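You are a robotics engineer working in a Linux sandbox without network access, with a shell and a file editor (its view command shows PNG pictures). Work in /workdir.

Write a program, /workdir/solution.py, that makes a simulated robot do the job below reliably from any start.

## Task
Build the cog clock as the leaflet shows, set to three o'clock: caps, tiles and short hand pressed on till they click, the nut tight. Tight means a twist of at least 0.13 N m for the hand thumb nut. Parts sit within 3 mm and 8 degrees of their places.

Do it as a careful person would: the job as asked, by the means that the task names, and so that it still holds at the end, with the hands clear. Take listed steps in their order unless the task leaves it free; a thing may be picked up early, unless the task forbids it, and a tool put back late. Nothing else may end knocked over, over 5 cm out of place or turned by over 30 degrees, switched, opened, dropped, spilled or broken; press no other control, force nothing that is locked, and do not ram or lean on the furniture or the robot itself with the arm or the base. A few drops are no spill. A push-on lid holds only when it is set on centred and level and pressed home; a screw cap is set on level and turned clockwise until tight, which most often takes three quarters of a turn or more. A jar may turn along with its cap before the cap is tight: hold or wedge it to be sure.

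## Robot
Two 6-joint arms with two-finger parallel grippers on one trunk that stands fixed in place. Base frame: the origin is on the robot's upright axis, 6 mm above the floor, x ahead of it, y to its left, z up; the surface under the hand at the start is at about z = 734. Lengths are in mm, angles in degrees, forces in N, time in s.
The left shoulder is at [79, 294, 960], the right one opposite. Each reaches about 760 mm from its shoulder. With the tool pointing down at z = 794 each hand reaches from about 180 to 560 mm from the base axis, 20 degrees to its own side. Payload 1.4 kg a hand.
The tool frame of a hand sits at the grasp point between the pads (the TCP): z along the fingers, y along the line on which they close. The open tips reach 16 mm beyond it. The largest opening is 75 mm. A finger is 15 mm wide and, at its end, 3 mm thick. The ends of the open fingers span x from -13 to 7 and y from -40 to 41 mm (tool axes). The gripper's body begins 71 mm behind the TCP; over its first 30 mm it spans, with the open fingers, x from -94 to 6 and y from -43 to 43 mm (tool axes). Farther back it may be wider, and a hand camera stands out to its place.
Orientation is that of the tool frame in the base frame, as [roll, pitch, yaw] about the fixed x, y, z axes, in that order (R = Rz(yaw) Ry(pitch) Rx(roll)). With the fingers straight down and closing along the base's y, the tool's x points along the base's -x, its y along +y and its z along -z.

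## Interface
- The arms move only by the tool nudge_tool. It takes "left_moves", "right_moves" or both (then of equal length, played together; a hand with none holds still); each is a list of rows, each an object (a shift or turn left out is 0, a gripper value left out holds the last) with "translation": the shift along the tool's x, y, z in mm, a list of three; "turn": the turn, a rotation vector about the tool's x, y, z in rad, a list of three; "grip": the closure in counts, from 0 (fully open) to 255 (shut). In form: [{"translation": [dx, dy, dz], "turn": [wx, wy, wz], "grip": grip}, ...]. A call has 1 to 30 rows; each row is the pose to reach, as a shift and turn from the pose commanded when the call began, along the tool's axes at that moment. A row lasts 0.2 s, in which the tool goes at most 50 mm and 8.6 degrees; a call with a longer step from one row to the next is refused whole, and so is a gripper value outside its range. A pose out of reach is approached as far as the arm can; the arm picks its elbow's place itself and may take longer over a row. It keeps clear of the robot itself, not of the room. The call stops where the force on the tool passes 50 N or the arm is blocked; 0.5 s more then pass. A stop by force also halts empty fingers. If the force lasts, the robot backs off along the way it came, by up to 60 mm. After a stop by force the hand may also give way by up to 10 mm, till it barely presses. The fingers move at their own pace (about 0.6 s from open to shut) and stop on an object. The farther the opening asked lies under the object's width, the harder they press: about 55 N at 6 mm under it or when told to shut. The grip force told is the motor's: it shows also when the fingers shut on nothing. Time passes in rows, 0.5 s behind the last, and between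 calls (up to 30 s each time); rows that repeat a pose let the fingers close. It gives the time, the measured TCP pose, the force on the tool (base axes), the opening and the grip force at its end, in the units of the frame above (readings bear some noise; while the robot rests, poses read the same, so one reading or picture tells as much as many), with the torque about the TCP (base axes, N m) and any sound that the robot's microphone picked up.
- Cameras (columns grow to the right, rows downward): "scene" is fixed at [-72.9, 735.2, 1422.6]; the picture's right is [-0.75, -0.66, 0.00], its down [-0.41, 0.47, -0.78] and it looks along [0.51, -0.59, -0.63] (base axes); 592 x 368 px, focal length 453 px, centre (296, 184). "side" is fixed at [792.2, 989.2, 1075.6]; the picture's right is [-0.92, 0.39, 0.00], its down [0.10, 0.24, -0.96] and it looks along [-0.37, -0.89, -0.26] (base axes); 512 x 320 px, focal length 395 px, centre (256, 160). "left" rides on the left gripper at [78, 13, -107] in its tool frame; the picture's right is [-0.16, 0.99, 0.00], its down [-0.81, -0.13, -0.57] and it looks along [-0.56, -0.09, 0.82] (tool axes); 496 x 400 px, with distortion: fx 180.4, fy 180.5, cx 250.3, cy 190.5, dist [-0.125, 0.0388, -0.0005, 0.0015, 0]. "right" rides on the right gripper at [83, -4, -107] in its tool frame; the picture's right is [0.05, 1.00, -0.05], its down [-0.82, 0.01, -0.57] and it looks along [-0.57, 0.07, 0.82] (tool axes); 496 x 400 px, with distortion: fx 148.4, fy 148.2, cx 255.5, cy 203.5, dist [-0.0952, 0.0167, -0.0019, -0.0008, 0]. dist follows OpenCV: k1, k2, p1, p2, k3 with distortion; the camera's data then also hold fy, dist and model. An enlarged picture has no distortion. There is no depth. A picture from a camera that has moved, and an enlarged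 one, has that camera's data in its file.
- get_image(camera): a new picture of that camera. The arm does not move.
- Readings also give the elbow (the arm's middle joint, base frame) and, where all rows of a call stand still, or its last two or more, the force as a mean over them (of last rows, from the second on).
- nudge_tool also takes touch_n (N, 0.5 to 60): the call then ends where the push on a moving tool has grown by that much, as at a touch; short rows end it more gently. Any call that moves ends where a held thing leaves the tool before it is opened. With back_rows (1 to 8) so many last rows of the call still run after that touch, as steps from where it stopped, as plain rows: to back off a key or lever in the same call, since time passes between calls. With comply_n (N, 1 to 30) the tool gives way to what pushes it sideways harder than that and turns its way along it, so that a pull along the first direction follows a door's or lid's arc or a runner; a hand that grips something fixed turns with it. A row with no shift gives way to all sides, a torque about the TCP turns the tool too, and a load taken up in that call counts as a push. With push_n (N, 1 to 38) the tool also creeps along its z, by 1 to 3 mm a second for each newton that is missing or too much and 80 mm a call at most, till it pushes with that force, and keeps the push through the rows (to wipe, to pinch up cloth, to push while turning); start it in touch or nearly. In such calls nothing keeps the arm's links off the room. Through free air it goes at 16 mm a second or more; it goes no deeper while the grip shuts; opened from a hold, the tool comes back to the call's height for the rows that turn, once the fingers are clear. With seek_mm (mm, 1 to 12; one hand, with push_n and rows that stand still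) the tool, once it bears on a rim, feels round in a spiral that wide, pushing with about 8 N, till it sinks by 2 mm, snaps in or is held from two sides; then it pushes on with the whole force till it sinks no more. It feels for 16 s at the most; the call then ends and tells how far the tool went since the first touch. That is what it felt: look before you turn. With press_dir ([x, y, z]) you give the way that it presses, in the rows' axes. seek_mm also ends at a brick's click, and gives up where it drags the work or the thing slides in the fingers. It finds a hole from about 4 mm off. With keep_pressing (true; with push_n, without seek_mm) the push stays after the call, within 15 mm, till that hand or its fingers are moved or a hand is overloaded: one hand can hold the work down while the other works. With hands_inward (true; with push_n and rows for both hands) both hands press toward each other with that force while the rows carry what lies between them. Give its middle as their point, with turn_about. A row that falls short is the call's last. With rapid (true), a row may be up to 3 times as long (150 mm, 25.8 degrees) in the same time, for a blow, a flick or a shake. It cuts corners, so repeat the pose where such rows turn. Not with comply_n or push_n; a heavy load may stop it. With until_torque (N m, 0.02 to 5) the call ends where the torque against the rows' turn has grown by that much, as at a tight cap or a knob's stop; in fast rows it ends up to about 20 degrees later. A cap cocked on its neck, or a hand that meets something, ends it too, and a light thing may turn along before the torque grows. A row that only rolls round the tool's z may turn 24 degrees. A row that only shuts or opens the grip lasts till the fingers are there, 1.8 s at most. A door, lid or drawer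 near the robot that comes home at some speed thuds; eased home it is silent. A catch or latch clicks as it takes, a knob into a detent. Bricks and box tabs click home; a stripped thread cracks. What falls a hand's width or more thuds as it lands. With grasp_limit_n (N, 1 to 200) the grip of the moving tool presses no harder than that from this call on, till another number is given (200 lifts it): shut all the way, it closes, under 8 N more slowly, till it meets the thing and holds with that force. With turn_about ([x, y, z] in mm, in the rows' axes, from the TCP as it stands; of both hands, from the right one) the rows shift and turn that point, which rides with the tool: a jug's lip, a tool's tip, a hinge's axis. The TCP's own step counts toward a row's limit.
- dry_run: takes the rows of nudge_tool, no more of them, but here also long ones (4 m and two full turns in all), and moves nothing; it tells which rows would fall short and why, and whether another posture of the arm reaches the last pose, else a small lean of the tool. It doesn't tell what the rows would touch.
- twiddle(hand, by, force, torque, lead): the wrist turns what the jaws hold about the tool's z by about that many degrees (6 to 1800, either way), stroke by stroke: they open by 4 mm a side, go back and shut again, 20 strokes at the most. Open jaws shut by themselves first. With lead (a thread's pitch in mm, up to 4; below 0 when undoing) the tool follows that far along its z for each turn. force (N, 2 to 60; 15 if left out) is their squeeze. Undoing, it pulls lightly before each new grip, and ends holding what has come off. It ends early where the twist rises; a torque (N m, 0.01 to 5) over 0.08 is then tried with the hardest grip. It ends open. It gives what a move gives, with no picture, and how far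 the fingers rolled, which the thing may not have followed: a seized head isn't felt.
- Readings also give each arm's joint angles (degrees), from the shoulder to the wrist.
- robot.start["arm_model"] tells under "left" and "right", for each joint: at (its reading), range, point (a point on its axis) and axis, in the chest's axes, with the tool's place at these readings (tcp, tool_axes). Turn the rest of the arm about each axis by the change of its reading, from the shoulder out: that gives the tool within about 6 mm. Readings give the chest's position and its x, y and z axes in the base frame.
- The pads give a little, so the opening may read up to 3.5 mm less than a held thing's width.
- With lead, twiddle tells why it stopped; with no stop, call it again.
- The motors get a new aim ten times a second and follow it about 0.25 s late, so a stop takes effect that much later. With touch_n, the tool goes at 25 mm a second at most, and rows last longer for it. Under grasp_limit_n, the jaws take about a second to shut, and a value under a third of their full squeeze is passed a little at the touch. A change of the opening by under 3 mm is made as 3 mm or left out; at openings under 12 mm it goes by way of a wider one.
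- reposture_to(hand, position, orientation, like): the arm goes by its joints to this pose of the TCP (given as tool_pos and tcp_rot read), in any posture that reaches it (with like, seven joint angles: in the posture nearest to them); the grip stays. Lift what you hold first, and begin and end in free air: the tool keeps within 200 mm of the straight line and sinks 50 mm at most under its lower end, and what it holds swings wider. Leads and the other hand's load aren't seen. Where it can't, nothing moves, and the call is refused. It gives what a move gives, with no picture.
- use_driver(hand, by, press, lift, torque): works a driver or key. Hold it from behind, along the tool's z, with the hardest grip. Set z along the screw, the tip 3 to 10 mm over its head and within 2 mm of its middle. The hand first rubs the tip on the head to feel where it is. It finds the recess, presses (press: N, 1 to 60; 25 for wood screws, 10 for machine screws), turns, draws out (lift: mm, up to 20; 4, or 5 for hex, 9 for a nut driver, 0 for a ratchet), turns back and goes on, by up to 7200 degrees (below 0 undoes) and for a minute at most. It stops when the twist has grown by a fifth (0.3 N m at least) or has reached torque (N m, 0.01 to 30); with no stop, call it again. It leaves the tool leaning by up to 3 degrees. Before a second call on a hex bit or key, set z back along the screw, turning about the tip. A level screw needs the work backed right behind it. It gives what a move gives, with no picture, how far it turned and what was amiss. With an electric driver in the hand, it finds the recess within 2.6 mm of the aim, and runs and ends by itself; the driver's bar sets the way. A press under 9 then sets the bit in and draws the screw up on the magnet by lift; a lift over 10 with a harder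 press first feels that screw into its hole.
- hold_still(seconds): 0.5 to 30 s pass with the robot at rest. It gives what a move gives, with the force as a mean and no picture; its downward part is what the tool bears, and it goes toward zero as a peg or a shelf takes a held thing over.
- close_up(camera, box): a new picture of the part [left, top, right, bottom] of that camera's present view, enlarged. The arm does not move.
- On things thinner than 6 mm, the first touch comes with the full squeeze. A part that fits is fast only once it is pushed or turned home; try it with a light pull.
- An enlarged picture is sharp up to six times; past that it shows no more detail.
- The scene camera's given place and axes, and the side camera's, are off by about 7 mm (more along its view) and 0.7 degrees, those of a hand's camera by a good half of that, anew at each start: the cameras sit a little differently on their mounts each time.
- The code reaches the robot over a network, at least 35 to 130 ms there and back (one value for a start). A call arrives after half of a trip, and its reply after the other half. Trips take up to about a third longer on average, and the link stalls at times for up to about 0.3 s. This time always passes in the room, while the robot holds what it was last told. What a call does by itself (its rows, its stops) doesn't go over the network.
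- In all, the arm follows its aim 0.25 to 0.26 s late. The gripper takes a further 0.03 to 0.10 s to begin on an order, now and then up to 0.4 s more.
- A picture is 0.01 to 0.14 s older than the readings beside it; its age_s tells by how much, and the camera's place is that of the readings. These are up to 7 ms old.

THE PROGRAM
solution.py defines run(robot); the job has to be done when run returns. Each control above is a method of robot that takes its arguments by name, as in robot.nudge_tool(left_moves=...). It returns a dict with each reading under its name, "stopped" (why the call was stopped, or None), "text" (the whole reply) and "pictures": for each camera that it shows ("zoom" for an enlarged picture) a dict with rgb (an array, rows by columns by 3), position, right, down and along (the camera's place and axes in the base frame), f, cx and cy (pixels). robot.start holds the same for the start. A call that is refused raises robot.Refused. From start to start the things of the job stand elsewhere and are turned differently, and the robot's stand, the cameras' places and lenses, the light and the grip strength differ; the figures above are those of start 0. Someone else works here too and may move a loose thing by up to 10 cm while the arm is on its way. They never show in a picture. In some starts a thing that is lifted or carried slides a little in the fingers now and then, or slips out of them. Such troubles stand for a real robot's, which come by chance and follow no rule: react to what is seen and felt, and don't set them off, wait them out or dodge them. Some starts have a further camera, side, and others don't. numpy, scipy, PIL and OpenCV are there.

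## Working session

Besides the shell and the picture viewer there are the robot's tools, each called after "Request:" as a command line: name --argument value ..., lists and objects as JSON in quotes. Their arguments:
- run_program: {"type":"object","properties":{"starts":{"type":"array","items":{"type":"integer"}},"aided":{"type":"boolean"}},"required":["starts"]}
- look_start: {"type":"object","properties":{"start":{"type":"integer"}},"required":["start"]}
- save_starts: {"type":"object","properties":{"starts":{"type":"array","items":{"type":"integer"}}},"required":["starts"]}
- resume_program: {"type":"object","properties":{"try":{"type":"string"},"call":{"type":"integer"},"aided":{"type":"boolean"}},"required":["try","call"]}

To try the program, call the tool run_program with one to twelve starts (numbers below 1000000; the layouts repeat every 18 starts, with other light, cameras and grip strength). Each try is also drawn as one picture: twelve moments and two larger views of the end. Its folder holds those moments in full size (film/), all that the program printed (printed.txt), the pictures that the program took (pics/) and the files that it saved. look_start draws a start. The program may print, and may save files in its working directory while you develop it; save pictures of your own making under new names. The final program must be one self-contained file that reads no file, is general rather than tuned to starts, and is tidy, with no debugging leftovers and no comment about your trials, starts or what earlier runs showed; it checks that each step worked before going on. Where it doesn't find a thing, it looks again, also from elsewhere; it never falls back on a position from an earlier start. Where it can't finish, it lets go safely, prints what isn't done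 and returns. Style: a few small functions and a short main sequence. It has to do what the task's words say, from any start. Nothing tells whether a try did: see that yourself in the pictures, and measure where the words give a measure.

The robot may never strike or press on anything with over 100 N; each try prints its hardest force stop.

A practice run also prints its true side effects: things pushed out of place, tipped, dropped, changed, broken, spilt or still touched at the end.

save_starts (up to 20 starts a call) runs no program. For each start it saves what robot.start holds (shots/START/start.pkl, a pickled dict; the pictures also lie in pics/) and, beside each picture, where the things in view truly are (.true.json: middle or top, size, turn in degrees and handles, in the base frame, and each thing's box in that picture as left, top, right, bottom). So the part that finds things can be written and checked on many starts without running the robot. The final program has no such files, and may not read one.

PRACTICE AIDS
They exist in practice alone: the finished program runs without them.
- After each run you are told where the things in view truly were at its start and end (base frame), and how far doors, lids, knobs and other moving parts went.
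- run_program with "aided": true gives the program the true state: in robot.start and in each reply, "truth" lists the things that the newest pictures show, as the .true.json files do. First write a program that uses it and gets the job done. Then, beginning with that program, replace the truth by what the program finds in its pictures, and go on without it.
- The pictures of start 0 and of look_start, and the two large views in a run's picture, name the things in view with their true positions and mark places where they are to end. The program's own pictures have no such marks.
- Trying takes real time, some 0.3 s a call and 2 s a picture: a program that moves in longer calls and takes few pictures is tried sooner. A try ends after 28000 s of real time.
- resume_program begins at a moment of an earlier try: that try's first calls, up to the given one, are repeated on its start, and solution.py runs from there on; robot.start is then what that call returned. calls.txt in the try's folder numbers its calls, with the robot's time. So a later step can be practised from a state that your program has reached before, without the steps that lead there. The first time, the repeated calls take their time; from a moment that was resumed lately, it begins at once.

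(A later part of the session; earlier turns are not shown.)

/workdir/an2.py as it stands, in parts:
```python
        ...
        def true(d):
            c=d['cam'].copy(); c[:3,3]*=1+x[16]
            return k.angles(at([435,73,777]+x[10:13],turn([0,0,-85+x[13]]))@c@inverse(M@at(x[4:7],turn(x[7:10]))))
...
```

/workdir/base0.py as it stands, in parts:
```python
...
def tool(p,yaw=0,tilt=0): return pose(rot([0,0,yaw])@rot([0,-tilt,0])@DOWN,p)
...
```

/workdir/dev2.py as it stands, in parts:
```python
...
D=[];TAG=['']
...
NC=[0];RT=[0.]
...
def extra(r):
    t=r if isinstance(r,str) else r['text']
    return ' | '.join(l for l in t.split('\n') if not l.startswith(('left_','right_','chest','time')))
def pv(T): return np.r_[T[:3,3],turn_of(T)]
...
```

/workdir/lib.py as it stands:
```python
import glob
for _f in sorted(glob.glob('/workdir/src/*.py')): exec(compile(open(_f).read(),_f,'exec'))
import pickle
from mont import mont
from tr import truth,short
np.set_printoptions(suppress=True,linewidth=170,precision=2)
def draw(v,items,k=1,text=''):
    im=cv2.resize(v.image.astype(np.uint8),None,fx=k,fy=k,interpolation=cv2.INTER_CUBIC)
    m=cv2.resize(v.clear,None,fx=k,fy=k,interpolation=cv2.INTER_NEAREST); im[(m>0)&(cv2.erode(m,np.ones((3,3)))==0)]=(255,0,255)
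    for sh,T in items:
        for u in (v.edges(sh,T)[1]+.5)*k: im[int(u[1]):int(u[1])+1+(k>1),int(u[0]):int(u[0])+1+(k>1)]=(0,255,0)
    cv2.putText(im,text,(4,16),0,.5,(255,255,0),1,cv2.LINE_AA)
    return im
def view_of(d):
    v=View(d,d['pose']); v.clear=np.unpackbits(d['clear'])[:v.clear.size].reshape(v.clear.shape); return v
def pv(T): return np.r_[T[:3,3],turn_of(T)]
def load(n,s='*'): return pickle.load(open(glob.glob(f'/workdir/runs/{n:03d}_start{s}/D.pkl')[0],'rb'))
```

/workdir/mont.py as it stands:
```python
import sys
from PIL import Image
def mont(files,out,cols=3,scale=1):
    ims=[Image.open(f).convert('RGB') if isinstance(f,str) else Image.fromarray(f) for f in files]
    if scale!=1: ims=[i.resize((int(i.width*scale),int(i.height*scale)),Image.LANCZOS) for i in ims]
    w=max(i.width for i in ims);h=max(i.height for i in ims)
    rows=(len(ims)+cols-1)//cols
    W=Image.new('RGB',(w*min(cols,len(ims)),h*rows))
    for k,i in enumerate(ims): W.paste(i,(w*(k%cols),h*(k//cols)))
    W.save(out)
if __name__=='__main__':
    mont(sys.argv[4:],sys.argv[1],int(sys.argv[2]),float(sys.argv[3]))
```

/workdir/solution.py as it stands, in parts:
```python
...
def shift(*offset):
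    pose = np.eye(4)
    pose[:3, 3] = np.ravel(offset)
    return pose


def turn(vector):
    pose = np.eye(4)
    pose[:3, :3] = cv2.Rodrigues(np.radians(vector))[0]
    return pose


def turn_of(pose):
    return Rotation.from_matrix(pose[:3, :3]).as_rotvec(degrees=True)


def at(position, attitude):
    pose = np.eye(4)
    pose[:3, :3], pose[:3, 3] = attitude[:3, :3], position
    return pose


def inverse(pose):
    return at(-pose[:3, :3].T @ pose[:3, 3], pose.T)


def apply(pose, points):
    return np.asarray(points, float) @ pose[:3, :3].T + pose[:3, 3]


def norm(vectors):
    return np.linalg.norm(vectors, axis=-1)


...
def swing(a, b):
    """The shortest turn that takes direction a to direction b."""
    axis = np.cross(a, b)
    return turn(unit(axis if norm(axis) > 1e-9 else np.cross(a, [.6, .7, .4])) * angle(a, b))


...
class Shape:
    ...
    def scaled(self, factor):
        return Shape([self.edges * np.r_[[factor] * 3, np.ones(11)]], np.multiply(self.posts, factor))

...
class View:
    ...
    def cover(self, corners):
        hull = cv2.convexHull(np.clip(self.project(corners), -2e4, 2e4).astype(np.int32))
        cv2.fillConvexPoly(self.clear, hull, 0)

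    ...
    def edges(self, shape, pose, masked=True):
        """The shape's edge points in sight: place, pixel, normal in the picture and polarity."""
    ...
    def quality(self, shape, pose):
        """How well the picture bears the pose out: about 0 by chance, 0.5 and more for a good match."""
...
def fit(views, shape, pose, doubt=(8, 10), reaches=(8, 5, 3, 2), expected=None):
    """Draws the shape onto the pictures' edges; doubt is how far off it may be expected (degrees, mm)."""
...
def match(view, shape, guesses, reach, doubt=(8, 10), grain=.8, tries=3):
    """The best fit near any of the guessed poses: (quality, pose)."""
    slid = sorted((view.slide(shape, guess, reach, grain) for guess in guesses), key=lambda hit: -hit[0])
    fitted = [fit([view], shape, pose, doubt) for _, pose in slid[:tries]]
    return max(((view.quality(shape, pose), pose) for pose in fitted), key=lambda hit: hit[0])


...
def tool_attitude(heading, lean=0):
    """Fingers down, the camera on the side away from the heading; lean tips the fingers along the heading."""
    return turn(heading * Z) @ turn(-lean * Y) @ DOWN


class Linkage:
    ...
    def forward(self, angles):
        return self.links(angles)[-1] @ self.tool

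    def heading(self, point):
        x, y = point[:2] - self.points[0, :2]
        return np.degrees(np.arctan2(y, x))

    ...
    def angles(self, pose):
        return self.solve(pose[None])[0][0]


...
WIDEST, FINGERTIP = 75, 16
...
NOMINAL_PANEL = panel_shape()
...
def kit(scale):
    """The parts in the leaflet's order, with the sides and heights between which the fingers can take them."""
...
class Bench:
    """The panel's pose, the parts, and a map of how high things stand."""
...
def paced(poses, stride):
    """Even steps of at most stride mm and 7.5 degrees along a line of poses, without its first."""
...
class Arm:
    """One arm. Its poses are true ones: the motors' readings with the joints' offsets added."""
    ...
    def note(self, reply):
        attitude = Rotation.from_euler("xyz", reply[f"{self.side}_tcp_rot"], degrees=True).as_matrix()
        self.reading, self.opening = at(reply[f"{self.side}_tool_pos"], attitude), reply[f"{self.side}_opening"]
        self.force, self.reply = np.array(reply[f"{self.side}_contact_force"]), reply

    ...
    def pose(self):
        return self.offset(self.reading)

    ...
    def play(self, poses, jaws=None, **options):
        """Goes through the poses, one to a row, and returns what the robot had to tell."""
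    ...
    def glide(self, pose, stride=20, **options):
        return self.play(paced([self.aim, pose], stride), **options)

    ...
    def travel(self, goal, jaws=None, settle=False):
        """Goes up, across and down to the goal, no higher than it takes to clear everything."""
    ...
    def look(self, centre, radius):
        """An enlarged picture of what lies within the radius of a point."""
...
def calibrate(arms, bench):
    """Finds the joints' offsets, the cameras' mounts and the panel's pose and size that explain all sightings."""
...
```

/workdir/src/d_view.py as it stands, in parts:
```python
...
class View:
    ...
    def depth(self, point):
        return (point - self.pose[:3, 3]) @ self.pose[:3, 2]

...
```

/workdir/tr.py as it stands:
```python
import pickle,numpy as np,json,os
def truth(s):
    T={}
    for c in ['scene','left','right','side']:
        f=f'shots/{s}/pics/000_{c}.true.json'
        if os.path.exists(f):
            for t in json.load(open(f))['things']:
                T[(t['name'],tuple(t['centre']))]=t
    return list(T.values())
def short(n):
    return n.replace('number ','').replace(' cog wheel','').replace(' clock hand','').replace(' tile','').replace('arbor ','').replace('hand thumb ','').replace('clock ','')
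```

Request:
run_program --starts '[0,2,3,4,5,8]'

```text
start 0: the program ran to its end; ended at 121 s after 112 calls; force stops 0; side effects: none; picture: runs/011_start0/film.png
truly, at the start (base frame, mm): copper cog wheel middle [356.0, 362.0, 751.0], turned 98.0 degrees; silver cog wheel middle [398.0, 511.0, 751.0], turned 24.0 degrees; teal cog wheel middle [601.0, 396.0, 751.0], turned 64.0 degrees; gold cog wheel middle [353.0, 183.0, 751.0], turned -18.0 degrees; red cog wheel middle [336.0, 463.0, 751.0], turned 99.0 degrees; blue cog wheel middle [609.0, 528.0, 751.0], turned -113.0 degrees; long clock hand middle [700.0, 146.0, 738.0], turned -111.0 degrees; arbor cap middle [373.0, -29.0, 751.0], turned -169.0 degrees; arbor cap middle [450.0, -207.0, 751.0], turned -81.0 degrees; number twelve tile middle [516.0, 4.0, 750.0], turned -74.0 degrees; number three tile middle [380.0, -74.0, 750.0], turned 6.0 degrees; number six tile middle [343.0, 64.0, 739.0], turned -86.0 degrees; number nine tile middle [533.0, -199.0, 750.0], turned 155.0 degrees; short clock hand middle [415.0, -123.0, 750.0], turned 162.0 degrees; hand thumb nut middle [531.0, -45.0, 750.0], turned -170.0 degrees; clock panel middle [515.0, 174.0, 791.0], turned -87.0 degrees
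truly, at the end (base frame, mm): copper cog wheel middle [356.0, 362.0, 751.0], turned 98.0 degrees; silver cog wheel middle [398.0, 511.0, 751.0], turned 24.0 degrees; teal cog wheel middle [601.0, 396.0, 751.0], turned 64.0 degrees; gold cog wheel middle [353.0, 183.0, 751.0], turned -18.0 degrees; red cog wheel middle [336.0, 463.0, 751.0], turned 99.0 degrees; blue cog wheel middle [609.0, 528.0, 751.0], turned -113.0 degrees; long clock hand middle [700.0, 146.0, 738.0], turned -111.0 degrees; arbor cap middle [373.0, -29.0, 751.0], turned -169.0 degrees; arbor cap middle [450.0, -207.0, 751.0], turned -81.0 degrees; number twelve tile middle [516.0, 4.0, 750.0], turned -74.0 degrees; number three tile middle [380.0, -74.0, 750.0], turned 6.0 degrees; number six tile middle [343.0, 64.0, 739.0], turned -86.0 degrees; number nine tile middle [533.0, -199.0, 750.0], turned 155.0 degrees; short clock hand middle [415.0, -123.0, 750.0], turned 162.0 degrees; hand thumb nut middle [531.0, -45.0, 750.0], turned -170.0 degrees; clock panel middle [515.0, 174.0, 791.0], turned -87.0 degrees
[509.66 169.7  772.68   0.    -0.   -87.09] 0.9901628368763699 75.2
[ 0.79 -0.3   0.51 -1.59  0.51 -2.67] [-7.79 -0.76  8.82 -0.09 -0.12  0.4 ]
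[ 0.25  0.87 -0.79  0.24  1.06 -4.38] [ 2.31 -2.51 -0.51  0.38  0.05 -0.37]
calls 112 real 94 s, in calls 86

start 2: the program ran to its end; ended at 116 s after 112 calls; force stops 0; side effects: none; picture: runs/011_start2/film.png
truly, at the start (base frame, mm): copper cog wheel middle [353.0, 133.0, 746.0], turned -133.0 degrees; silver cog wheel middle [484.0, 184.0, 748.0], turned -42.0 degrees; teal cog wheel middle [669.0, 233.0, 748.0], turned 143.0 degrees; gold cog wheel middle [404.0, 323.0, 748.0], turned 48.0 degrees; red cog wheel middle [503.0, 276.0, 748.0], turned -160.0 degrees; blue cog wheel middle [581.0, 226.0, 748.0], turned -72.0 degrees; long clock hand middle [677.0, -288.0, 746.0], turned -104.0 degrees; arbor cap middle [449.0, -298.0, 747.0], turned 0.0 degrees; arbor cap middle [381.0, -110.0, 747.0], turned 69.0 degrees; number twelve tile middle [398.0, -287.0, 747.0], turned 51.0 degrees; number three tile middle [556.0, -414.0, 736.0], turned 116.0 degrees; number six tile middle [387.0, -161.0, 747.0], turned -32.0 degrees; number nine tile middle [385.0, -39.0, 747.0], turned 145.0 degrees; short clock hand middle [513.0, -244.0, 746.0], turned 91.0 degrees; hand thumb nut middle [508.0, -309.0, 747.0], turned 172.0 degrees; clock panel middle [545.0, -24.0, 787.0], turned -86.0 degrees
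truly, at the end (base frame, mm): copper cog wheel middle [353.0, 133.0, 746.0], turned -133.0 degrees; silver cog wheel middle [484.0, 184.0, 748.0], turned -42.0 degrees; teal cog wheel middle [669.0, 233.0, 748.0], turned 143.0 degrees; gold cog wheel middle [404.0, 323.0, 748.0], turned 48.0 degrees; red cog wheel middle [503.0, 276.0, 748.0], turned -160.0 degrees; blue cog wheel middle [581.0, 226.0, 748.0], turned -72.0 degrees; long clock hand middle [677.0, -288.0, 746.0], turned -104.0 degrees; arbor cap middle [449.0, -298.0, 747.0], turned 0.0 degrees; arbor cap middle [381.0, -110.0, 747.0], turned 69.0 degrees; number twelve tile middle [398.0, -287.0, 747.0], turned 51.0 degrees; number three tile middle [556.0, -414.0, 736.0], turned 116.0 degrees; number six tile middle [387.0, -161.0, 747.0], turned -32.0 degrees; number nine tile middle [385.0, -39.0, 747.0], turned 145.0 degrees; short clock hand middle [513.0, -244.0, 746.0], turned 91.0 degrees; hand thumb nut middle [508.0, -309.0, 747.0], turned 172.0 degrees; clock panel middle [545.0, -24.0, 787.0], turned -86.0 degrees
[545.26 -18.25 768.71   0.    -0.   -85.19] 0.963588156831961 70.2
[-0.94  0.18  0.24 -1.36 -0.3  -1.81] [-6.3  -3.25 -2.21 -0.26 -0.17  0.55]
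[-0.3   0.16  0.13 -2.81 -2.41 -2.27] [ 0.65  2.25 -3.57 -0.06  0.05 -0.39]
calls 112 real 90 s, in calls 83

start 3: the program ran to its end; ended at 127 s after 112 calls; force stops 0; side effects: none; picture: runs/011_start3/film.png
truly, at the start (base frame, mm): copper cog wheel middle [438.0, 325.0, 754.0], turned 136.0 degrees; silver cog wheel middle [294.0, 285.0, 754.0], turned -150.0 degrees; teal cog wheel middle [603.0, 313.0, 751.0], turned 140.0 degrees; gold cog wheel middle [349.0, 363.0, 754.0], turned -172.0 degrees; red cog wheel middle [279.0, 415.0, 754.0], turned 87.0 degrees; blue cog wheel middle [505.0, 454.0, 754.0], turned -122.0 degrees; long clock hand middle [625.0, 91.0, 742.0], turned -78.0 degrees; arbor cap middle [300.0, -101.0, 754.0], turned 22.0 degrees; arbor cap middle [276.0, 79.0, 743.0], turned 24.0 degrees; arbor cap middle [322.0, -165.0, 754.0], turned 63.0 degrees; number twelve tile middle [439.0, -250.0, 748.0], turned 118.0 degrees; number three tile middle [326.0, -215.0, 753.0], turned 33.0 degrees; number six tile middle [310.0, -69.0, 753.0], turned 83.0 degrees; number nine tile middle [272.0, 28.0, 743.0], turned 11.0 degrees; short clock hand middle [411.0, -69.0, 753.0], turned -102.0 degrees; hand thumb nut middle [467.0, -136.0, 753.0], turned -20.0 degrees
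truly, at the end (base frame, mm): copper cog wheel middle [438.0, 325.0, 754.0], turned 136.0 degrees; silver cog wheel middle [294.0, 285.0, 754.0], turned -150.0 degrees; teal cog wheel middle [603.0, 313.0, 751.0], turned 140.0 degrees; gold cog wheel middle [349.0, 363.0, 754.0], turned -172.0 degrees; red cog wheel middle [279.0, 415.0, 754.0], turned 87.0 degrees; blue cog wheel middle [505.0, 454.0, 754.0], turned -122.0 degrees; long clock hand middle [625.0, 91.0, 742.0], turned -78.0 degrees; arbor cap middle [300.0, -101.0, 754.0], turned 22.0 degrees; arbor cap middle [276.0, 79.0, 743.0], turned 24.0 degrees; arbor cap middle [322.0, -165.0, 754.0], turned 63.0 degrees; number twelve tile middle [439.0, -250.0, 748.0], turned 118.0 degrees; number three tile middle [326.0, -215.0, 753.0], turned 33.0 degrees; number six tile middle [310.0, -69.0, 753.0], turned 83.0 degrees; number nine tile middle [272.0, 28.0, 743.0], turned 11.0 degrees; short clock hand middle [411.0, -69.0, 753.0], turned -102.0 degrees; hand thumb nut middle [467.0, -136.0, 753.0], turned -20.0 degrees
[454.46 124.48 775.23   0.    -0.   -87.66] 0.9213233398288664 77.5
[ 0.46  0.02 -0.03 -1.49  2.45  3.28] [ 4.09 -1.69 -3.86  0.14  0.19  0.16]
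[ 0.4   0.29 -0.14 -1.87  0.78 -0.92] [-6.42  0.89  6.68 -0.14 -0.09 -0.81]
calls 112 real 97 s, in calls 90

start 4: the program ran to its end; ended at 137 s after 112 calls; force stops 0; side effects: none; picture: runs/011_start4/film.png
truly, at the start (base frame, mm): copper cog wheel middle [284.0, 198.0, 759.0], turned -7.0 degrees; silver cog wheel middle [461.0, 314.0, 760.0], turned -56.0 degrees; teal cog wheel middle [576.0, 400.0, 757.0], turned -21.0 degrees; gold cog wheel middle [431.0, 240.0, 760.0], turned 98.0 degrees; red cog wheel middle [433.0, 421.0, 756.0], turned 88.0 degrees; blue cog wheel middle [534.0, 305.0, 760.0], turned 34.0 degrees; long clock hand middle [507.0, -265.0, 758.0], turned -23.0 degrees; arbor cap middle [382.0, -219.0, 759.0], turned 50.0 degrees; arbor cap middle [267.0, -160.0, 759.0], turned -123.0 degrees; arbor cap middle [272.0, 47.0, 759.0], turned -126.0 degrees; number twelve tile middle [286.0, 87.0, 759.0], turned -51.0 degrees; number three tile middle [284.0, -268.0, 759.0], turned 143.0 degrees; number six tile middle [414.0, -332.0, 748.0], turned 80.0 degrees; number nine tile middle [354.0, -102.0, 759.0], turned 109.0 degrees; short clock hand middle [317.0, -314.0, 758.0], turned -80.0 degrees; hand thumb nut middle [257.0, -223.0, 759.0], turned 139.0 degrees
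truly, at the end (base frame, mm): copper cog wheel middle [284.0, 198.0, 759.0], turned -7.0 degrees; silver cog wheel middle [461.0, 314.0, 760.0], turned -56.0 degrees; teal cog wheel middle [576.0, 400.0, 757.0], turned -21.0 degrees; gold cog wheel middle [431.0, 240.0, 760.0], turned 98.0 degrees; red cog wheel middle [433.0, 421.0, 756.0], turned 88.0 degrees; blue cog wheel middle [534.0, 305.0, 760.0], turned 34.0 degrees; long clock hand middle [507.0, -265.0, 758.0], turned -23.0 degrees; arbor cap middle [382.0, -219.0, 759.0], turned 50.0 degrees; arbor cap middle [267.0, -160.0, 759.0], turned -123.0 degrees; arbor cap middle [272.0, 47.0, 759.0], turned -126.0 degrees; number twelve tile middle [286.0, 87.0, 759.0], turned -51.0 degrees; number three tile middle [284.0, -268.0, 759.0], turned 143.0 degrees; number six tile middle [414.0, -332.0, 748.0], turned 80.0 degrees; number nine tile middle [354.0, -102.0, 759.0], turned 109.0 degrees; short clock hand middle [317.0, -314.0, 758.0], turned -80.0 degrees; hand thumb nut middle [257.0, -223.0, 759.0], turned 139.0 degrees
[428.55  52.63 780.67   0.     0.   -94.93] 0.9874296337013629 83.7
[ 0.44  0.33  0.28  1.07  3.96 -0.95] [ 3.73 -0.38 -7.9  -0.41  0.28  0.78]
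[ 1.34  0.04  0.41 -1.02  1.3  -0.18] [  2.44  -0.32 -10.08  -0.09   0.24  -0.56]
calls 112 real 103 s, in calls 96

start 5: the program ran to its end; ended at 134 s after 112 calls; force stops 0; side effects: none; picture: runs/011_start5/film.png
truly, at the start (base frame, mm): copper cog wheel middle [253.0, 161.0, 760.0], turned 84.0 degrees; silver cog wheel middle [457.0, 330.0, 764.0], turned -25.0 degrees; teal cog wheel middle [615.0, 230.0, 753.0], turned -37.0 degrees; gold cog wheel middle [265.0, 232.0, 761.0], turned -6.0 degrees; red cog wheel middle [318.0, 299.0, 764.0], turned -94.0 degrees; blue cog wheel middle [439.0, 215.0, 764.0], turned -19.0 degrees; long clock hand middle [555.0, -276.0, 759.0], turned 6.0 degrees; arbor cap middle [303.0, -324.0, 764.0], turned -131.0 degrees; arbor cap middle [255.0, -162.0, 764.0], turned -170.0 degrees; arbor cap middle [345.0, -339.0, 764.0], turned -2.0 degrees; number twelve tile middle [218.0, -358.0, 756.0], turned 109.0 degrees; number three tile middle [307.0, -249.0, 763.0], turned 180.0 degrees; number six tile middle [263.0, -210.0, 763.0], turned 95.0 degrees; number nine tile middle [336.0, -279.0, 763.0], turned 174.0 degrees; short clock hand middle [352.0, -166.0, 763.0], turned -5.0 degrees; hand thumb nut middle [254.0, -289.0, 763.0], turned -8.0 degrees
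truly, at the end (base frame, mm): copper cog wheel middle [253.0, 161.0, 760.0], turned 84.0 degrees; silver cog wheel middle [457.0, 330.0, 764.0], turned -25.0 degrees; teal cog wheel middle [615.0, 230.0, 753.0], turned -37.0 degrees; gold cog wheel middle [265.0, 232.0, 761.0], turned -6.0 degrees; red cog wheel middle [318.0, 299.0, 764.0], turned -94.0 degrees; blue cog wheel middle [439.0, 215.0, 764.0], turned -19.0 degrees; long clock hand middle [555.0, -276.0, 759.0], turned 6.0 degrees; arbor cap middle [303.0, -324.0, 764.0], turned -131.0 degrees; arbor cap middle [255.0, -162.0, 764.0], turned -170.0 degrees; arbor cap middle [345.0, -339.0, 764.0], turned -2.0 degrees; number twelve tile middle [218.0, -358.0, 756.0], turned 109.0 degrees; number three tile middle [307.0, -249.0, 763.0], turned 180.0 degrees; number six tile middle [263.0, -210.0, 763.0], turned 95.0 degrees; number nine tile middle [336.0, -279.0, 763.0], turned 174.0 degrees; short clock hand middle [352.0, -166.0, 763.0], turned -5.0 degrees; hand thumb nut middle [254.0, -289.0, 763.0], turned -8.0 degrees
[407.38  -8.6  789.22  -0.     0.   -93.94] 0.9260985599522502 81.4
[-1.72 -0.17  0.32  2.41 -1.15 -2.11] [-1.64 -5.67 -1.31 -0.17 -0.23  1.1 ]
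[ 0.14 -0.1  -0.22  0.09 -1.85  2.08] [ 4.17 -0.4  -1.88  0.16 -0.04 -0.41]
calls 112 real 103 s, in calls 95

start 8: the program ran to its end; ended at 123 s after 112 calls; force stops 0; side effects: none; picture: runs/011_start8/film.png
truly, at the start (base frame, mm): copper cog wheel middle [344.0, 132.0, 744.0], turned 7.0 degrees; silver cog wheel middle [574.0, 438.0, 748.0], turned 150.0 degrees; teal cog wheel middle [644.0, 266.0, 748.0], turned 64.0 degrees; gold cog wheel middle [502.0, 250.0, 748.0], turned -104.0 degrees; red cog wheel middle [382.0, 319.0, 748.0], turned -104.0 degrees; blue cog wheel middle [588.0, 371.0, 748.0], turned 142.0 degrees; long clock hand middle [677.0, -134.0, 749.0], turned -167.0 degrees; arbor cap middle [509.0, -288.0, 748.0], turned 136.0 degrees; arbor cap middle [642.0, -235.0, 748.0], turned 170.0 degrees; arbor cap middle [390.0, -55.0, 748.0], turned -114.0 degrees; number twelve tile middle [443.0, -252.0, 747.0], turned 114.0 degrees; number three tile middle [551.0, -111.0, 747.0], turned 116.0 degrees; number six tile middle [598.0, -308.0, 741.0], turned 9.0 degrees; number nine tile middle [509.0, -146.0, 747.0], turned -6.0 degrees; short clock hand middle [379.0, -148.0, 747.0], turned 151.0 degrees; hand thumb nut middle [490.0, -203.0, 747.0], turned -37.0 degrees
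truly, at the end (base frame, mm): copper cog wheel middle [344.0, 132.0, 744.0], turned 7.0 degrees; silver cog wheel middle [574.0, 438.0, 748.0], turned 150.0 degrees; teal cog wheel middle [644.0, 266.0, 748.0], turned 64.0 degrees; gold cog wheel middle [502.0, 250.0, 748.0], turned -104.0 degrees; red cog wheel middle [382.0, 319.0, 748.0], turned -104.0 degrees; blue cog wheel middle [588.0, 371.0, 748.0], turned 142.0 degrees; long clock hand middle [677.0, -134.0, 749.0], turned -167.0 degrees; arbor cap middle [509.0, -288.0, 748.0], turned 136.0 degrees; arbor cap middle [642.0, -235.0, 748.0], turned 170.0 degrees; arbor cap middle [390.0, -55.0, 748.0], turned -114.0 degrees; number twelve tile middle [443.0, -252.0, 747.0], turned 114.0 degrees; number three tile middle [551.0, -111.0, 747.0], turned 116.0 degrees; number six tile middle [598.0, -308.0, 741.0], turned 9.0 degrees; number nine tile middle [509.0, -146.0, 747.0], turned -6.0 degrees; short clock hand middle [379.0, -148.0, 747.0], turned 151.0 degrees; hand thumb nut middle [490.0, -203.0, 747.0], turned -37.0 degrees
[512.    72.36 772.95  -0.     0.   -85.35] 0.9686131086086757 75.8
[ 0.81 -0.08 -0.15  1.66 -0.28 -1.25] [-1.23 -1.51  3.31  0.17  0.55  0.62]
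[-0.22  0.8  -0.85  4.87  3.    2.44] [-0.8   1.45  4.96  0.07  0.06 -0.22]
calls 112 real 95 s, in calls 88
```

```bash
cd /workdir
cat >> dev2.py <<'EOF'
def state(arms,bench): return dict(panel=bench.panel,scale=bench.scale,arms=[(a.offsets,a.mount,a.bracket,a.order,a.jaws) for a in arms],parts=[(p.pose,p.done) for p in bench.parts],n=NC[0])
def restore(robot,start,path):
    S=pickle.load(open(path,'rb')); now=robot.start; robot.start=pickle.load(open(f'/workdir/shots/{start}/start.pkl','rb'))
    bench=Bench(); arms=[Arm(robot,s,bench) for s in ('left','right')]
    bench.panel,bench.scale=S['panel'],S['scale']; bench.shape,bench.parts=NOMINAL_PANEL.scaled(bench.scale),kit(bench.scale)
    for a,x in zip(arms,S['arms']): a.offsets,a.mount,a.bracket,a.order,a.jaws=x; a.order_known=True; a.note(now)
    for p,x in zip(bench.parts,S['parts']): p.pose,p.done=x
    NC[0]=S['n']
    return arms,bench
def from_truth(bench,start):
    import json,os
    T={}
    for c in ['scene','left','right','side']:
        f=f'/workdir/shots/{start}/pics/000_{c}.true.json'
        if os.path.exists(f):
            for t in json.load(open(f))['things']: T[(t['name'],tuple(t['centre']))]=t
    T=list(T.values())
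    for p in bench.parts:
        key={'tile IX':'nine','tile VI':'six','tile III':'three','tile XII':'twelve'}.get(p.name,p.name.split()[0])
        for t in T:
            if key in t['name'].split():
                T.remove(t); e=p.shape.edges
                p.pose=at((*t['centre'][:2],t['foot_top_z'][0]),turn(t['yaw']*Z))@shift(-(e[:,0].max()+e[:,0].min())/2,0,0); break
EOF
cat > t6.py <<'EOF'
def grip(part,phi,lean,gap=.8):
    s=np.sin(np.radians(lean)); x=np.clip(lean/8-1,-6,4)
    return shift(0,0,part.collar+gap+max((5-x)*s,(-8-x)*s))@tool_attitude(phi,lean)@shift(-x,0,-FINGERTIP)
def yaw(T): return np.degrees(np.arctan2(T[1,0],T[0,0]))
def creep(arm,pose,k=.85,stride=8):
    q=arm.linkage.angles(pose); d=q-arm.linkage.angles(arm.pose)
    goal=arm.linkage.forward(q+k*arm.LAG*np.clip(d/.1,-1,1))
    t=arm.play(paced([arm.aim,goal],stride)+[goal])
    return t
def err(arm,pose): return apply(arm.pose,12*Z)-apply(pose,12*Z)
def pick(arm,part,g):
    bench=arm.bench; TAG[0]='pick'
    arm.travel(shift(0,0,22)@part.pose@g,jaws=34,settle=True)
    r=norm(part.shape.edges[:,:2]).max()+16
    v=arm.look(apply(part.pose,5*Z),r)
    q,P=match(v,part.shape,[part.pose@turn(a*Z) for a in (-4,-2,0,2,4)],14,doubt=(2,3))
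    print(part.name,'seen %.2f'%q,pv(P)[:3]-pv(part.pose)[:3],turn_of(P@inverse(part.pose))); part.pose=at(P[:3,3],swing(P[:3,2],Z)@P)
    T=part.pose@g
    creep(arm,shift(0,0,5)@T); e0=err(arm,shift(0,0,5)@T); creep(arm,T); print('  down',e0,err(arm,T),arm.force)
    arm.play([arm.aim]*4,jaws=0); arm.part,arm.hold=part,inverse(arm.pose)@part.pose; arm.hold[1,3]=0
    print('  open',arm.opening,arm.reply[arm.side+'_gripper_force'],extra(arm.reply)); part.pose=None
    arm.glide(shift(0,0,25)@arm.aim); held(arm)
def held(arm):
    part=arm.part; TAG[0]='held'; r=norm(part.shape.edges[:,:2]).max()+8
    v=arm.look(apply(arm.pose@arm.hold,5*Z),r); tool=v.pose@inverse(arm.mount)
    q,P=match(v,part.shape,[tool@arm.hold],4,doubt=(3,1.5)); h=inverse(tool)@P
    print('  held %.2f'%q,h[:3,3]-arm.hold[:3,3],turn_of(h@inverse(arm.hold))); arm.hold=h; return v,P
def panel_here(arm,v,P):
    b=arm.bench; TAG[0]='panel'; w=arm.look(b.panel[:3,3],150)
    for u in (v,w): u.cover(apply(P,arm.part.shape.edges[:,:3]))
    sh=Shape([b.shape.edges],b.shape.posts+[(*apply(p.seat,(x,y,0))[:2],r,f+p.seat[2,3],t+p.seat[2,3]) for p in b.parts if p.done for x,y,r,f,t in p.shape.posts])
    pan=fit([w],sh,b.panel,(1,3)); pan=fit([v,w],sh,pan,(1,3),(4,2)); print('  panel %.2f'%w.quality(sh,pan),pv(pan)-pv(b.panel)); return pan
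def insert(arm,part,seatyaw,mode,off=(0,0)):
    b=arm.bench; seat=part.seat@turn(seatyaw*Z)
    arm.travel(b.panel@seat@shift(0,0,part.pin+8)@inverse(arm.hold),settle=True)
    for k,h in enumerate((4,2,None)):
        v,P=held(arm); pan=panel_here(arm,v,P); print('  off',pv(inverse(pan@seat)@P))
        if h: creep(arm,pan@seat@shift(*off,part.pin+h)@inverse(arm.hold))
    def show(tag,t): print('  ',tag,pv(inverse(pan@seat)@arm.pose@arm.hold),arm.force,'t',arm.reply['time'],extra(t))
    if mode=='creep':
        for z in (part.pin-2,part.pin-5,0): show(z,creep(arm,pan@seat@shift(*off,z)@inverse(arm.hold)))
        for z in (2,2,2,2,2)[:5 if part.clicks else 1]: show('more',arm.glide(shift(0,0,-z)@arm.aim))
    else:
        show('seek',arm.play([arm.aim]*3,push_n=30 if part.clicks else 8,seek_mm=4,press_dir=(arm.order[:3,:3].T@-Z).tolist()))
    v,P=held(arm); pan=panel_here(arm,v,P); print('  in',pv(inverse(pan@seat)@P))
    arm.play([arm.pose]*2); show('open',arm.play([arm.aim]*3,jaws=28)); arm.part=None
    arm.glide(shift(0,0,25)@arm.aim); TAG[0]='after'; v=arm.look(apply(pan@seat,5*Z),45)
    q,P=match(v,part.shape,[P],5,doubt=(3,2)); print('  after %.2f'%q,pv(inverse(pan@seat)@P)); part.pose=b.panel@seat; part.done=True
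def main(robot):
    arms,bench=restore(robot,4,'/workdir/runs/011_start4/S.pkl'); from_truth(bench,4); arm=arms[0]
    for i,mode,off in ((1,'creep',(0,0)),(3,'creep',(0,0)),(5,'seek',(2.5,0)),(8,'creep',(0,0))):
        part=bench.parts[i]; h=arm.linkage.heading(part.pose[:3,3]); g=grip(part,h-yaw(part.pose),8)
        pick(arm,part,g)
        S=bench.panel@part.seat
        insert(arm,part,arm.linkage.heading(S[:3,3])-(h-yaw(arm.pose@arm.hold))-yaw(S),mode,off)
EOF
cat src/*.py dev2.py t6.py > solution.py; python3 -c "
import pickle;print(pickle.load(open('runs/011_start4/S.pkl','rb'))['n'])"; sed -n 45,52p runs/011_start4/calls.txt
```

```text
48
45 75.1 s close_up
46 79.2 s nudge_tool
47 79.3 s close_up
48 83.7 s nudge_tool
49 87.2 s nudge_tool
50 87.4 s close_up
51 87.6 s close_up
52 87.7 s close_up
```

```bash
cd /workdir && ls runs | tail -8 && wc -l solution.py && tail -5 solution.py
```

```text
010_start2
010_start3
011_start0
011_start2
011_start3
011_start4
011_start5
011_start8
958 solution.py
    for i,mode,off in ((1,'creep',(0,0)),(3,'creep',(0,0)),(5,'seek',(2.5,0)),(8,'creep',(0,0))):
        part=bench.parts[i]; h=arm.linkage.heading(part.pose[:3,3]); g=grip(part,h-yaw(part.pose),8)
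        pick(arm,part,g)
        S=bench.panel@part.seat
        insert(arm,part,arm.linkage.heading(S[:3,3])-(h-yaw(arm.pose@arm.hold))-yaw(S),mode,off)
```

Request:
resume_program --try "011_start4" --call 48

```text
start 4: the program ran to its end; ended at 220 s after 107 calls; force stops 0; side effects: the hand isn't clear of cogs cap2; picture: runs/012_start4/film.png
truly, at the start (base frame, mm): copper cog wheel middle [284.0, 198.0, 759.0], turned -7.0 degrees; silver cog wheel middle [461.0, 314.0, 760.0], turned -56.0 degrees; teal cog wheel middle [576.0, 400.0, 757.0], turned -21.0 degrees; gold cog wheel middle [431.0, 240.0, 760.0], turned 98.0 degrees; red cog wheel middle [433.0, 421.0, 756.0], turned 88.0 degrees; blue cog wheel middle [534.0, 305.0, 760.0], turned 34.0 degrees; long clock hand middle [507.0, -265.0, 758.0], turned -23.0 degrees; arbor cap middle [382.0, -219.0, 759.0], turned 50.0 degrees; arbor cap middle [267.0, -160.0, 759.0], turned -123.0 degrees; arbor cap middle [272.0, 47.0, 759.0], turned -126.0 degrees; number twelve tile middle [286.0, 87.0, 759.0], turned -51.0 degrees; number three tile middle [284.0, -268.0, 759.0], turned 143.0 degrees; number six tile middle [414.0, -332.0, 748.0], turned 80.0 degrees; number nine tile middle [354.0, -102.0, 759.0], turned 109.0 degrees; short clock hand middle [317.0, -314.0, 758.0], turned -80.0 degrees; hand thumb nut middle [257.0, -223.0, 759.0], turned 139.0 degrees
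truly, at the end (base frame, mm): copper cog wheel middle [270.0, 199.0, 756.0], turned -7.0 degrees; silver cog wheel middle [407.0, 327.0, 760.0], turned -54.0 degrees; teal cog wheel middle [576.0, 401.0, 757.0], turned -20.0 degrees; gold cog wheel middle [481.0, 42.0, 801.0], turned 78.0 degrees; red cog wheel middle [434.0, 422.0, 756.0], turned 88.0 degrees; blue cog wheel middle [441.0, 9.0, 789.0], turned 163.0 degrees; long clock hand middle [507.0, -265.0, 758.0], turned -23.0 degrees; arbor cap middle [382.0, -219.0, 759.0], turned 50.0 degrees; arbor cap middle [267.0, -160.0, 759.0], turned -123.0 degrees; arbor cap middle [477.0, 45.0, 816.0], turned -110.0 degrees; number twelve tile middle [286.0, 87.0, 759.0], turned -51.0 degrees; number three tile middle [284.0, -268.0, 759.0], turned 143.0 degrees; number six tile middle [414.0, -332.0, 748.0], turned 80.0 degrees; number nine tile middle [354.0, -102.0, 759.0], turned 109.0 degrees; short clock hand middle [317.0, -314.0, 758.0], turned -80.0 degrees; hand thumb nut middle [257.0, -223.0, 759.0], turned 139.0 degrees
]
  held 0.48 [-0.   -0.   -0.08] [-0.02 -0.28 -0.67]
  panel 0.51 [ 0.11  1.55 -2.83  0.09  0.09  0.38]
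  in [ 1.68  3.04  4.37  0.66 -0.41  1.42]
   open [-0.99 -4.75  1.25 -0.9   0.1   1.41] [0.1 0.4 2.2] t 184.8 left joints allow a turn about the tool's z of: [120.0, -120.0]
  after 0.51 [ 1.7   2.33  7.28 -0.3   0.16  1.49]
cap at 12 seen 0.54 [-4.61  3.75 -1.48] [ 0.13  0.73 -0.26]
  down [-1.44  1.45 -1.06] [-1.31  3.36 -0.51] [-1.5  0.9  8.3]
  open 14.4 58.9 left joints allow a turn about the tool's z of: [90.0, -120.0]
  held 0.47 [ 1.54 -0.13  0.76] [-0.31 -0.21  0.04]
  held 0.46 [ 0.08  0.01 -0.15] [ 0.21 -0.04 -0.03]
  panel 0.51 [ 0.1   0.62 -0.22  0.1  -0.16  0.27]
  off [-0.77 -2.13 11.7  -0.73 -0.   -0.17]
  held 0.45 [-0.06 -0.03  0.07] [-0.09 -0.33  0.  ]
  panel 0.53 [-0.35 -0.11 -0.37  0.14 -0.02  0.21]
  off [-1.52  0.05  8.37  0.44  0.19  0.  ]
  held 0.45 [-0.    0.04  0.02] [-0.3   0.31  0.04]
  panel 0.52 [-1.23 -0.39 -1.45 -0.1   0.07  0.14]
  off [-0.28  0.75  8.66 -0.36  0.47  0.3 ]
   3.9245778022081774 [-1.87 -1.    5.9  -0.38  0.16 -0.24] [ 4.6 -3.2  2.4] t 209.1 left joints allow a turn about the tool's z of: [120.0, -120.0]
   0.9245778022081774 [-0.32 -2.04  3.8  -0.26  0.14 -0.24] [-5.1  2.9  9.2] t 210.4 left joints allow a turn about the tool's z of: [120.0, -120.0]
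   0 [-1.73 -1.82  3.69 -0.06  0.1   0.06] [ 3.7 -2.1 12.8] t 211.5 left joints allow a turn about the tool's z of: [120.0, -120.0]
   more [-1.74 -1.82  3.19 -0.05  0.1   0.16] [-5.9  3.2 12.8] t 212.3 left joints allow a turn about the tool's z of: [120.0, -120.0]
   more [-1.15 -2.02  2.78  0.05  0.08  0.16] [ 2.5 -1.5 17.2] t 213.3 left joints allow a turn about the tool's z of: [120.0, -120.0]
   more [-1.47 -2.05  2.29 -0.04  0.1   0.26] [-3.6  2.2 18.2] t 214.1 left joints allow a turn about the tool's z of: [120.0, -120.0]
   more [-1.19 -2.25  1.89  0.05  0.08  0.16] [ 0.8 -0.7 20.9] t 215.0 left joints allow a turn about the tool's z of: [120.0, -120.0]
   more [-1.09 -2.4   1.19 -0.23  0.15  0.26] [ 1.3  0.2 23.8] t 215.8 left joints allow a turn about the tool's z of: [120.0, -120.0]
  held 0.20 [-0.33 -0.07 -1.09] [ 0.31 -3.25 -0.1 ]
  panel 0.53 [-1.88  0.52 -5.43 -0.24  0.53  0.27]
  in [ 0.04 -1.4   6.59  3.26 -0.96  0.12]
   open [-0.38 -2.33  9.02  3.66 -1.05  0.04] [-0.3  0.   1.2] t 218.8 left joints allow a turn about the tool's z of: [120.0, -120.0]
  after 0.33 [-1.43 -3.61  3.09  2.71 -3.27 -0.06]
calls 155 real 262 s, in calls 259
```

```bash
cd /workdir && head -62 runs/012_start4/printed.txt | sed 's/left joints allow.*//' 
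```

```text
silver cog seen 0.09 [ 6.33 -4.32  8.34] [-0.36 -0.59  1.74]
  down [ 3.55 -2.68 -0.66] [-0.31 -0.43 -1.22] [-0.6 -1.4  2.4]
  open 0.0 45.5 
  held 0.02 [2.91 1.07 3.13] [ 1.94 -0.95 -0.49]
  held 0.01 [-1.46  3.82 -1.81] [ 0.42 -1.02  0.91]
  panel 0.51 [-1.17 -0.32 -0.69 -0.18 -0.13 -0.07]
  off [-2.07  5.92 21.82  0.92 -0.61 -0.8 ]
  held 0.00 [-1.44  3.23 -1.56] [-0.18 -0.39 -0.04]
  panel 0.51 [-2.19 -1.56 -1.18 -0.13  0.   -0.3 ]
  off [-3.39  4.93 16.23  0.48  0.04  0.45]
  held 0.03 [-2.48  3.92 -2.45] [ 0.84 -0.03  0.04]
  panel 0.49 [-2.93 -2.33 -1.09 -0.28 -0.09 -0.33]
  off [-2.74  2.69 11.72 -0.74 -0.38  0.08]
   7.874296337013629 [-0.05 -0.82  8.52 -0.04  0.17  0.09] [ 8.1 -5.3 -0.2] t 105.6 
   4.874296337013629 [-1.01 -0.92  2.16 -0.36 -0.12 -0.05] [-4.7  3.7  0.8] t 106.8 
   0 [-0.09 -1.33 -0.97  0.04  0.12 -0.01] [ 3.3 -3.3  4.3] t 107.9 
   more [ 0.02 -1.53 -1.27  0.04  0.12 -0.01] [ 5.4 -3.6  7.5] t 108.8 
  held 0.02 [-3.13  3.32 -2.23] [-0.1  -0.69  0.04]
  panel 0.47 [-2.85 -1.99 -1.21 -0.15 -0.01 -0.28]
  in [-0.45  2.76  1.85  0.79 -0.14 -0.08]
   open [ 1.77  1.69  2.94  0.72 -0.79 -0.17] [ 0.2 -1.6  3.4] t 111.7 
  after 0.05 [-4.49  1.76 -2.8   0.93  0.34  0.29]
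blue cog seen 0.59 [-9.08  9.28  1.38] [ 0.69 -0.19  0.59]
  down [-1.96 -0.12 -1.39] [ 4.33 -0.85 -0.34] [-7.8  0.5  0.3]
  open 16.1 59.0 
  held 0.53 [1.   0.47 0.6 ] [-0.72 -0.03  0.22]
  held 0.54 [-0.03  0.01  0.03] [ 0.1  -0.1   0.26]
  panel 0.49 [-0.34  0.73 -0.03 -0.46 -0.19  0.4 ]
  off [-0.88  0.32 23.59  0.57 -0.02 -0.42]
  held 0.55 [-0.11  0.    0.05] [ 0.03 -0.02  0.62]
  panel 0.49 [-1.03  1.13 -1.61 -0.55  0.05  0.45]
  off [-1.08  0.39 22.74  0.21  0.15 -0.39]
  held 0.55 [-0.12  0.04 -0.  ] [-0.07  0.08  0.98]
  panel 0.49 [-0.75  2.12 -2.42 -0.4   0.14  0.47]
  off [-1.08  0.38 22.74  0.21  0.2  -0.54]
   15.773733406624533 [-1.99  0.14 21.34  0.17  0.1   0.54] [-3.6  2.9 18. ] t 135.7 
   12.773733406624533 [-2.19  0.16 20.77 -0.56  0.46  0.02] [ 0.  -0.5 22.9] t 136.8 
   0 [-5.99  1.06 13.8  -0.09  0.87 -0.14] [-0.4  0.  31.8] t 138.1 
   more [-5.98  1.15 13.29 -0.14  0.79 -0.14] [ 1.1  0.2 34.5] t 138.9 
  held 0.25 [-1.62  0.24  0.09] [-2.24 -0.27  1.13]
  panel 0.03 [ 0.19 -0.21 -0.94 -0.07  0.55  0.1 ]
  in [-5.26  2.56 12.55  1.41 -0.77 -0.49]
   open [-3.54  1.86 16.48  1.06 -0.97 -0.48] [-4.4  4.1  7.3] t 141.9 
  after 0.04 [-10.26  -0.93   9.71   1.38  -2.05  -0.6 ]
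gold cog seen 0.55 [-8.9   9.94  1.35] [0.36 0.06 0.71]
  down [-2.1   1.67 -2.26] [ 0.49 -1.81 -0.79] [-3.9  1.6  2. ]
  open 16.0 59.1 
  held 0.48 [1.27 0.34 0.69] [-0.23  0.46 -0.15]
  held 0.51 [ 0.23  0.06 -0.37] [-0.18  0.15 -0.25]
  panel 0.53 [ 0.72  1.43 -0.78  0.05 -0.13  0.44]
  off [ 0.14  2.99 24.96  0.72 -0.44  0.03]
  held 0.51 [-0.07 -0.03  0.04] [ 0.12 -0.18 -0.04]
  panel 0.52 [ 0.87  2.03 -0.52  0.08 -0.14  0.42]
  off [ 2.52  2.26 21.93  0.5   0.51 -0.03]
  held 0.51 [ 0.01 -0.01 -0.01] [ 0.01  0.01 -0.03]
  panel 0.52 [-0.3   0.79 -1.91  0.24  0.04  0.27]
  off [ 2.47  2.24 21.95  0.5   0.31  0.17]
   seek [ 3.01  3.03  3.42  0.99 -0.42  0.86] [-9.1  5.1  6. ] t 181.8 
  held 0.48 [-0.   -0.   -0.08] [-0.02 -0.28 -0.67]
  panel 0.51 [ 0.11  1.55 -2.83  0.09  0.09  0.38]
  in [ 1.68  3.04  4.37  0.66 -0.41  1.42]
   open [-0.99 -4.75  1.25 -0.9   0.1   1.41] [0.1 0.4 2.2] t 184.8 
```

```bash
cd /workdir && cat > an4.py <<'EOF'
from lib import *
import sys
D=load(int(sys.argv[1]),sys.argv[2])
if len(sys.argv)==3: print(' '.join(f"{i}:{d['tag']}" for i,d in enumerate(D)))
else:
    I=[int(a) for a in sys.argv[3:]]
    mont([draw(view_of(D[i]),[],text=f"{i} {D[i]['tag']} t{D[i]['t']:.0f}") for i in I],'v/a.png',4,.7 if len(I)>3 else 1)
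EOF
python3 an4.py 12 4; python3 an4.py 12 4 0 1 11 17 18 19 21 28
```

```text
0:pick 1:held 2:held 3:panel 4:held 5:panel 6:held 7:panel 8:held 9:panel 10:after 11:pick 12:held 13:held 14:panel 15:held 16:panel 17:held 18:panel 19:held 20:panel 21:after 22:pick 23:held 24:held 25:panel 26:held 27:panel 28:held 29:panel 30:held 31:panel 32:after 33:pick 34:held 35:held 36:panel 37:held 38:panel 39:held 40:panel 41:held 42:panel 43:after
```

View /workdir/v/a.png

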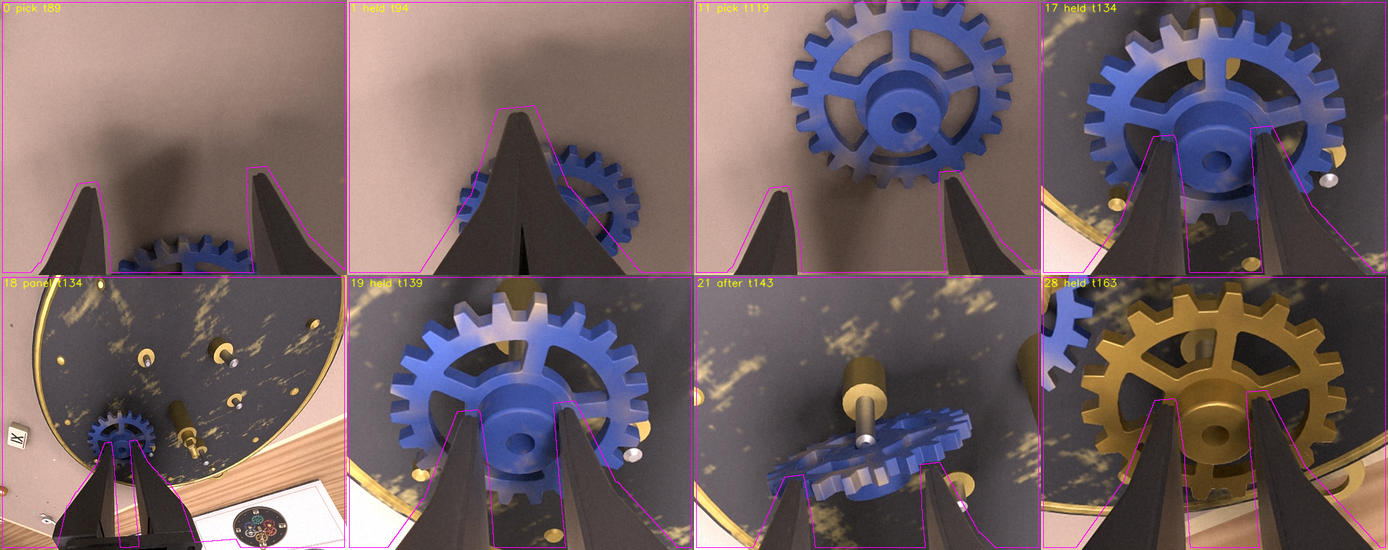

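```bash
cd /workdir && cat > an5.py <<'EOF'
from lib import *
for s in (0,2,3,4,5,6,8,22): print(s,[(short(t['name']),t['size'][0]) for t in truth(s) if short(t['name']) in('gold','blue','long','short','panel','twelve','copper','red')])
D=load(12,4); sc=D[0]['scale']; K=kit(sc); sh=NOMINAL_PANEL.scaled(sc); ims=[]
for i,j,k in ((17,18,3),(28,29,5),(30,31,5)):
    v,w=view_of(D[i]),view_of(D[j]); P=D[j]['tool']@D[j]['hold']
    pan=fit([w],sh,D[j]['panel'],(1,3))
    for u in (v,w):
        Q=fit([u],K[k].shape,P,(5,30)); print(pv(inverse(pan@K[k].seat)@Q),u.quality(K[k].shape,Q),u.focal,u.depth(Q[:3,3]))
    if len(ims)<4: ims+=[draw(v,[(sh,pan),(K[k].shape,P)]),draw(w,[(sh,pan)])]
mont(ims[:3],'v/a.png',3)
EOF
python3 an5.py
```

```text
0 [('copper', 55.0), ('gold', 55.0), ('red', 51.0), ('blue', 52.0), ('long', 101.0), ('twelve', 30.0), ('short', 75.0), ('panel', 238.0)]
2 [('copper', 54.0), ('gold', 54.0), ('red', 49.0), ('blue', 50.0), ('long', 98.0), ('twelve', 29.0), ('short', 73.0), ('panel', 231.0)]
3 [('copper', 52.0), ('gold', 52.0), ('red', 47.0), ('blue', 48.0), ('long', 94.0), ('twelve', 28.0), ('short', 70.0)]
4 [('copper', 55.0), ('gold', 55.0), ('red', 50.0), ('blue', 51.0), ('long', 100.0), ('twelve', 30.0), ('short', 75.0)]
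5 [('copper', 52.0), ('gold', 52.0), ('red', 47.0), ('blue', 48.0), ('long', 95.0), ('twelve', 28.0), ('short', 71.0)]
6 [('copper', 55.0), ('gold', 55.0), ('red', 50.0), ('blue', 51.0), ('long', 100.0), ('twelve', 29.0), ('short', 75.0), ('panel', 236.0)]
8 [('copper', 54.0), ('gold', 54.0), ('red', 49.0), ('blue', 50.0), ('long', 99.0), ('twelve', 29.0), ('short', 74.0)]
22 [('copper', 55.0), ('gold', 55.0), ('red', 50.0), ('blue', 51.0), ('long', 100.0), ('twelve', 30.0), ('short', 75.0)]
[-0.42 -1.11 22.84 -0.02  0.28 88.02] 0.5471358804577969 1063.9 149.36194104079811
[-0.72 -1.47 23.18 -0.2   0.44 88.01] 0.47824642967266473 275.6 148.77734720389552
[ -2.75  -1.91  22.06  -0.44   0.64 172.09] 0.507270340354215 1012.5 150.51178332541497
[ -3.22  -2.49  22.89  -0.76  -0.62 172.24] 0.48508514165304734 233.6 149.42881481704322
[ -2.12  -2.76   4.44   0.63   0.81 173.36] 0.4794784573004478 1012.5 150.46603484277915
[ -2.22  -3.68   5.35   0.35  -0.18 173.42] 0.49012216557248983 215.1 149.22816943623388
```

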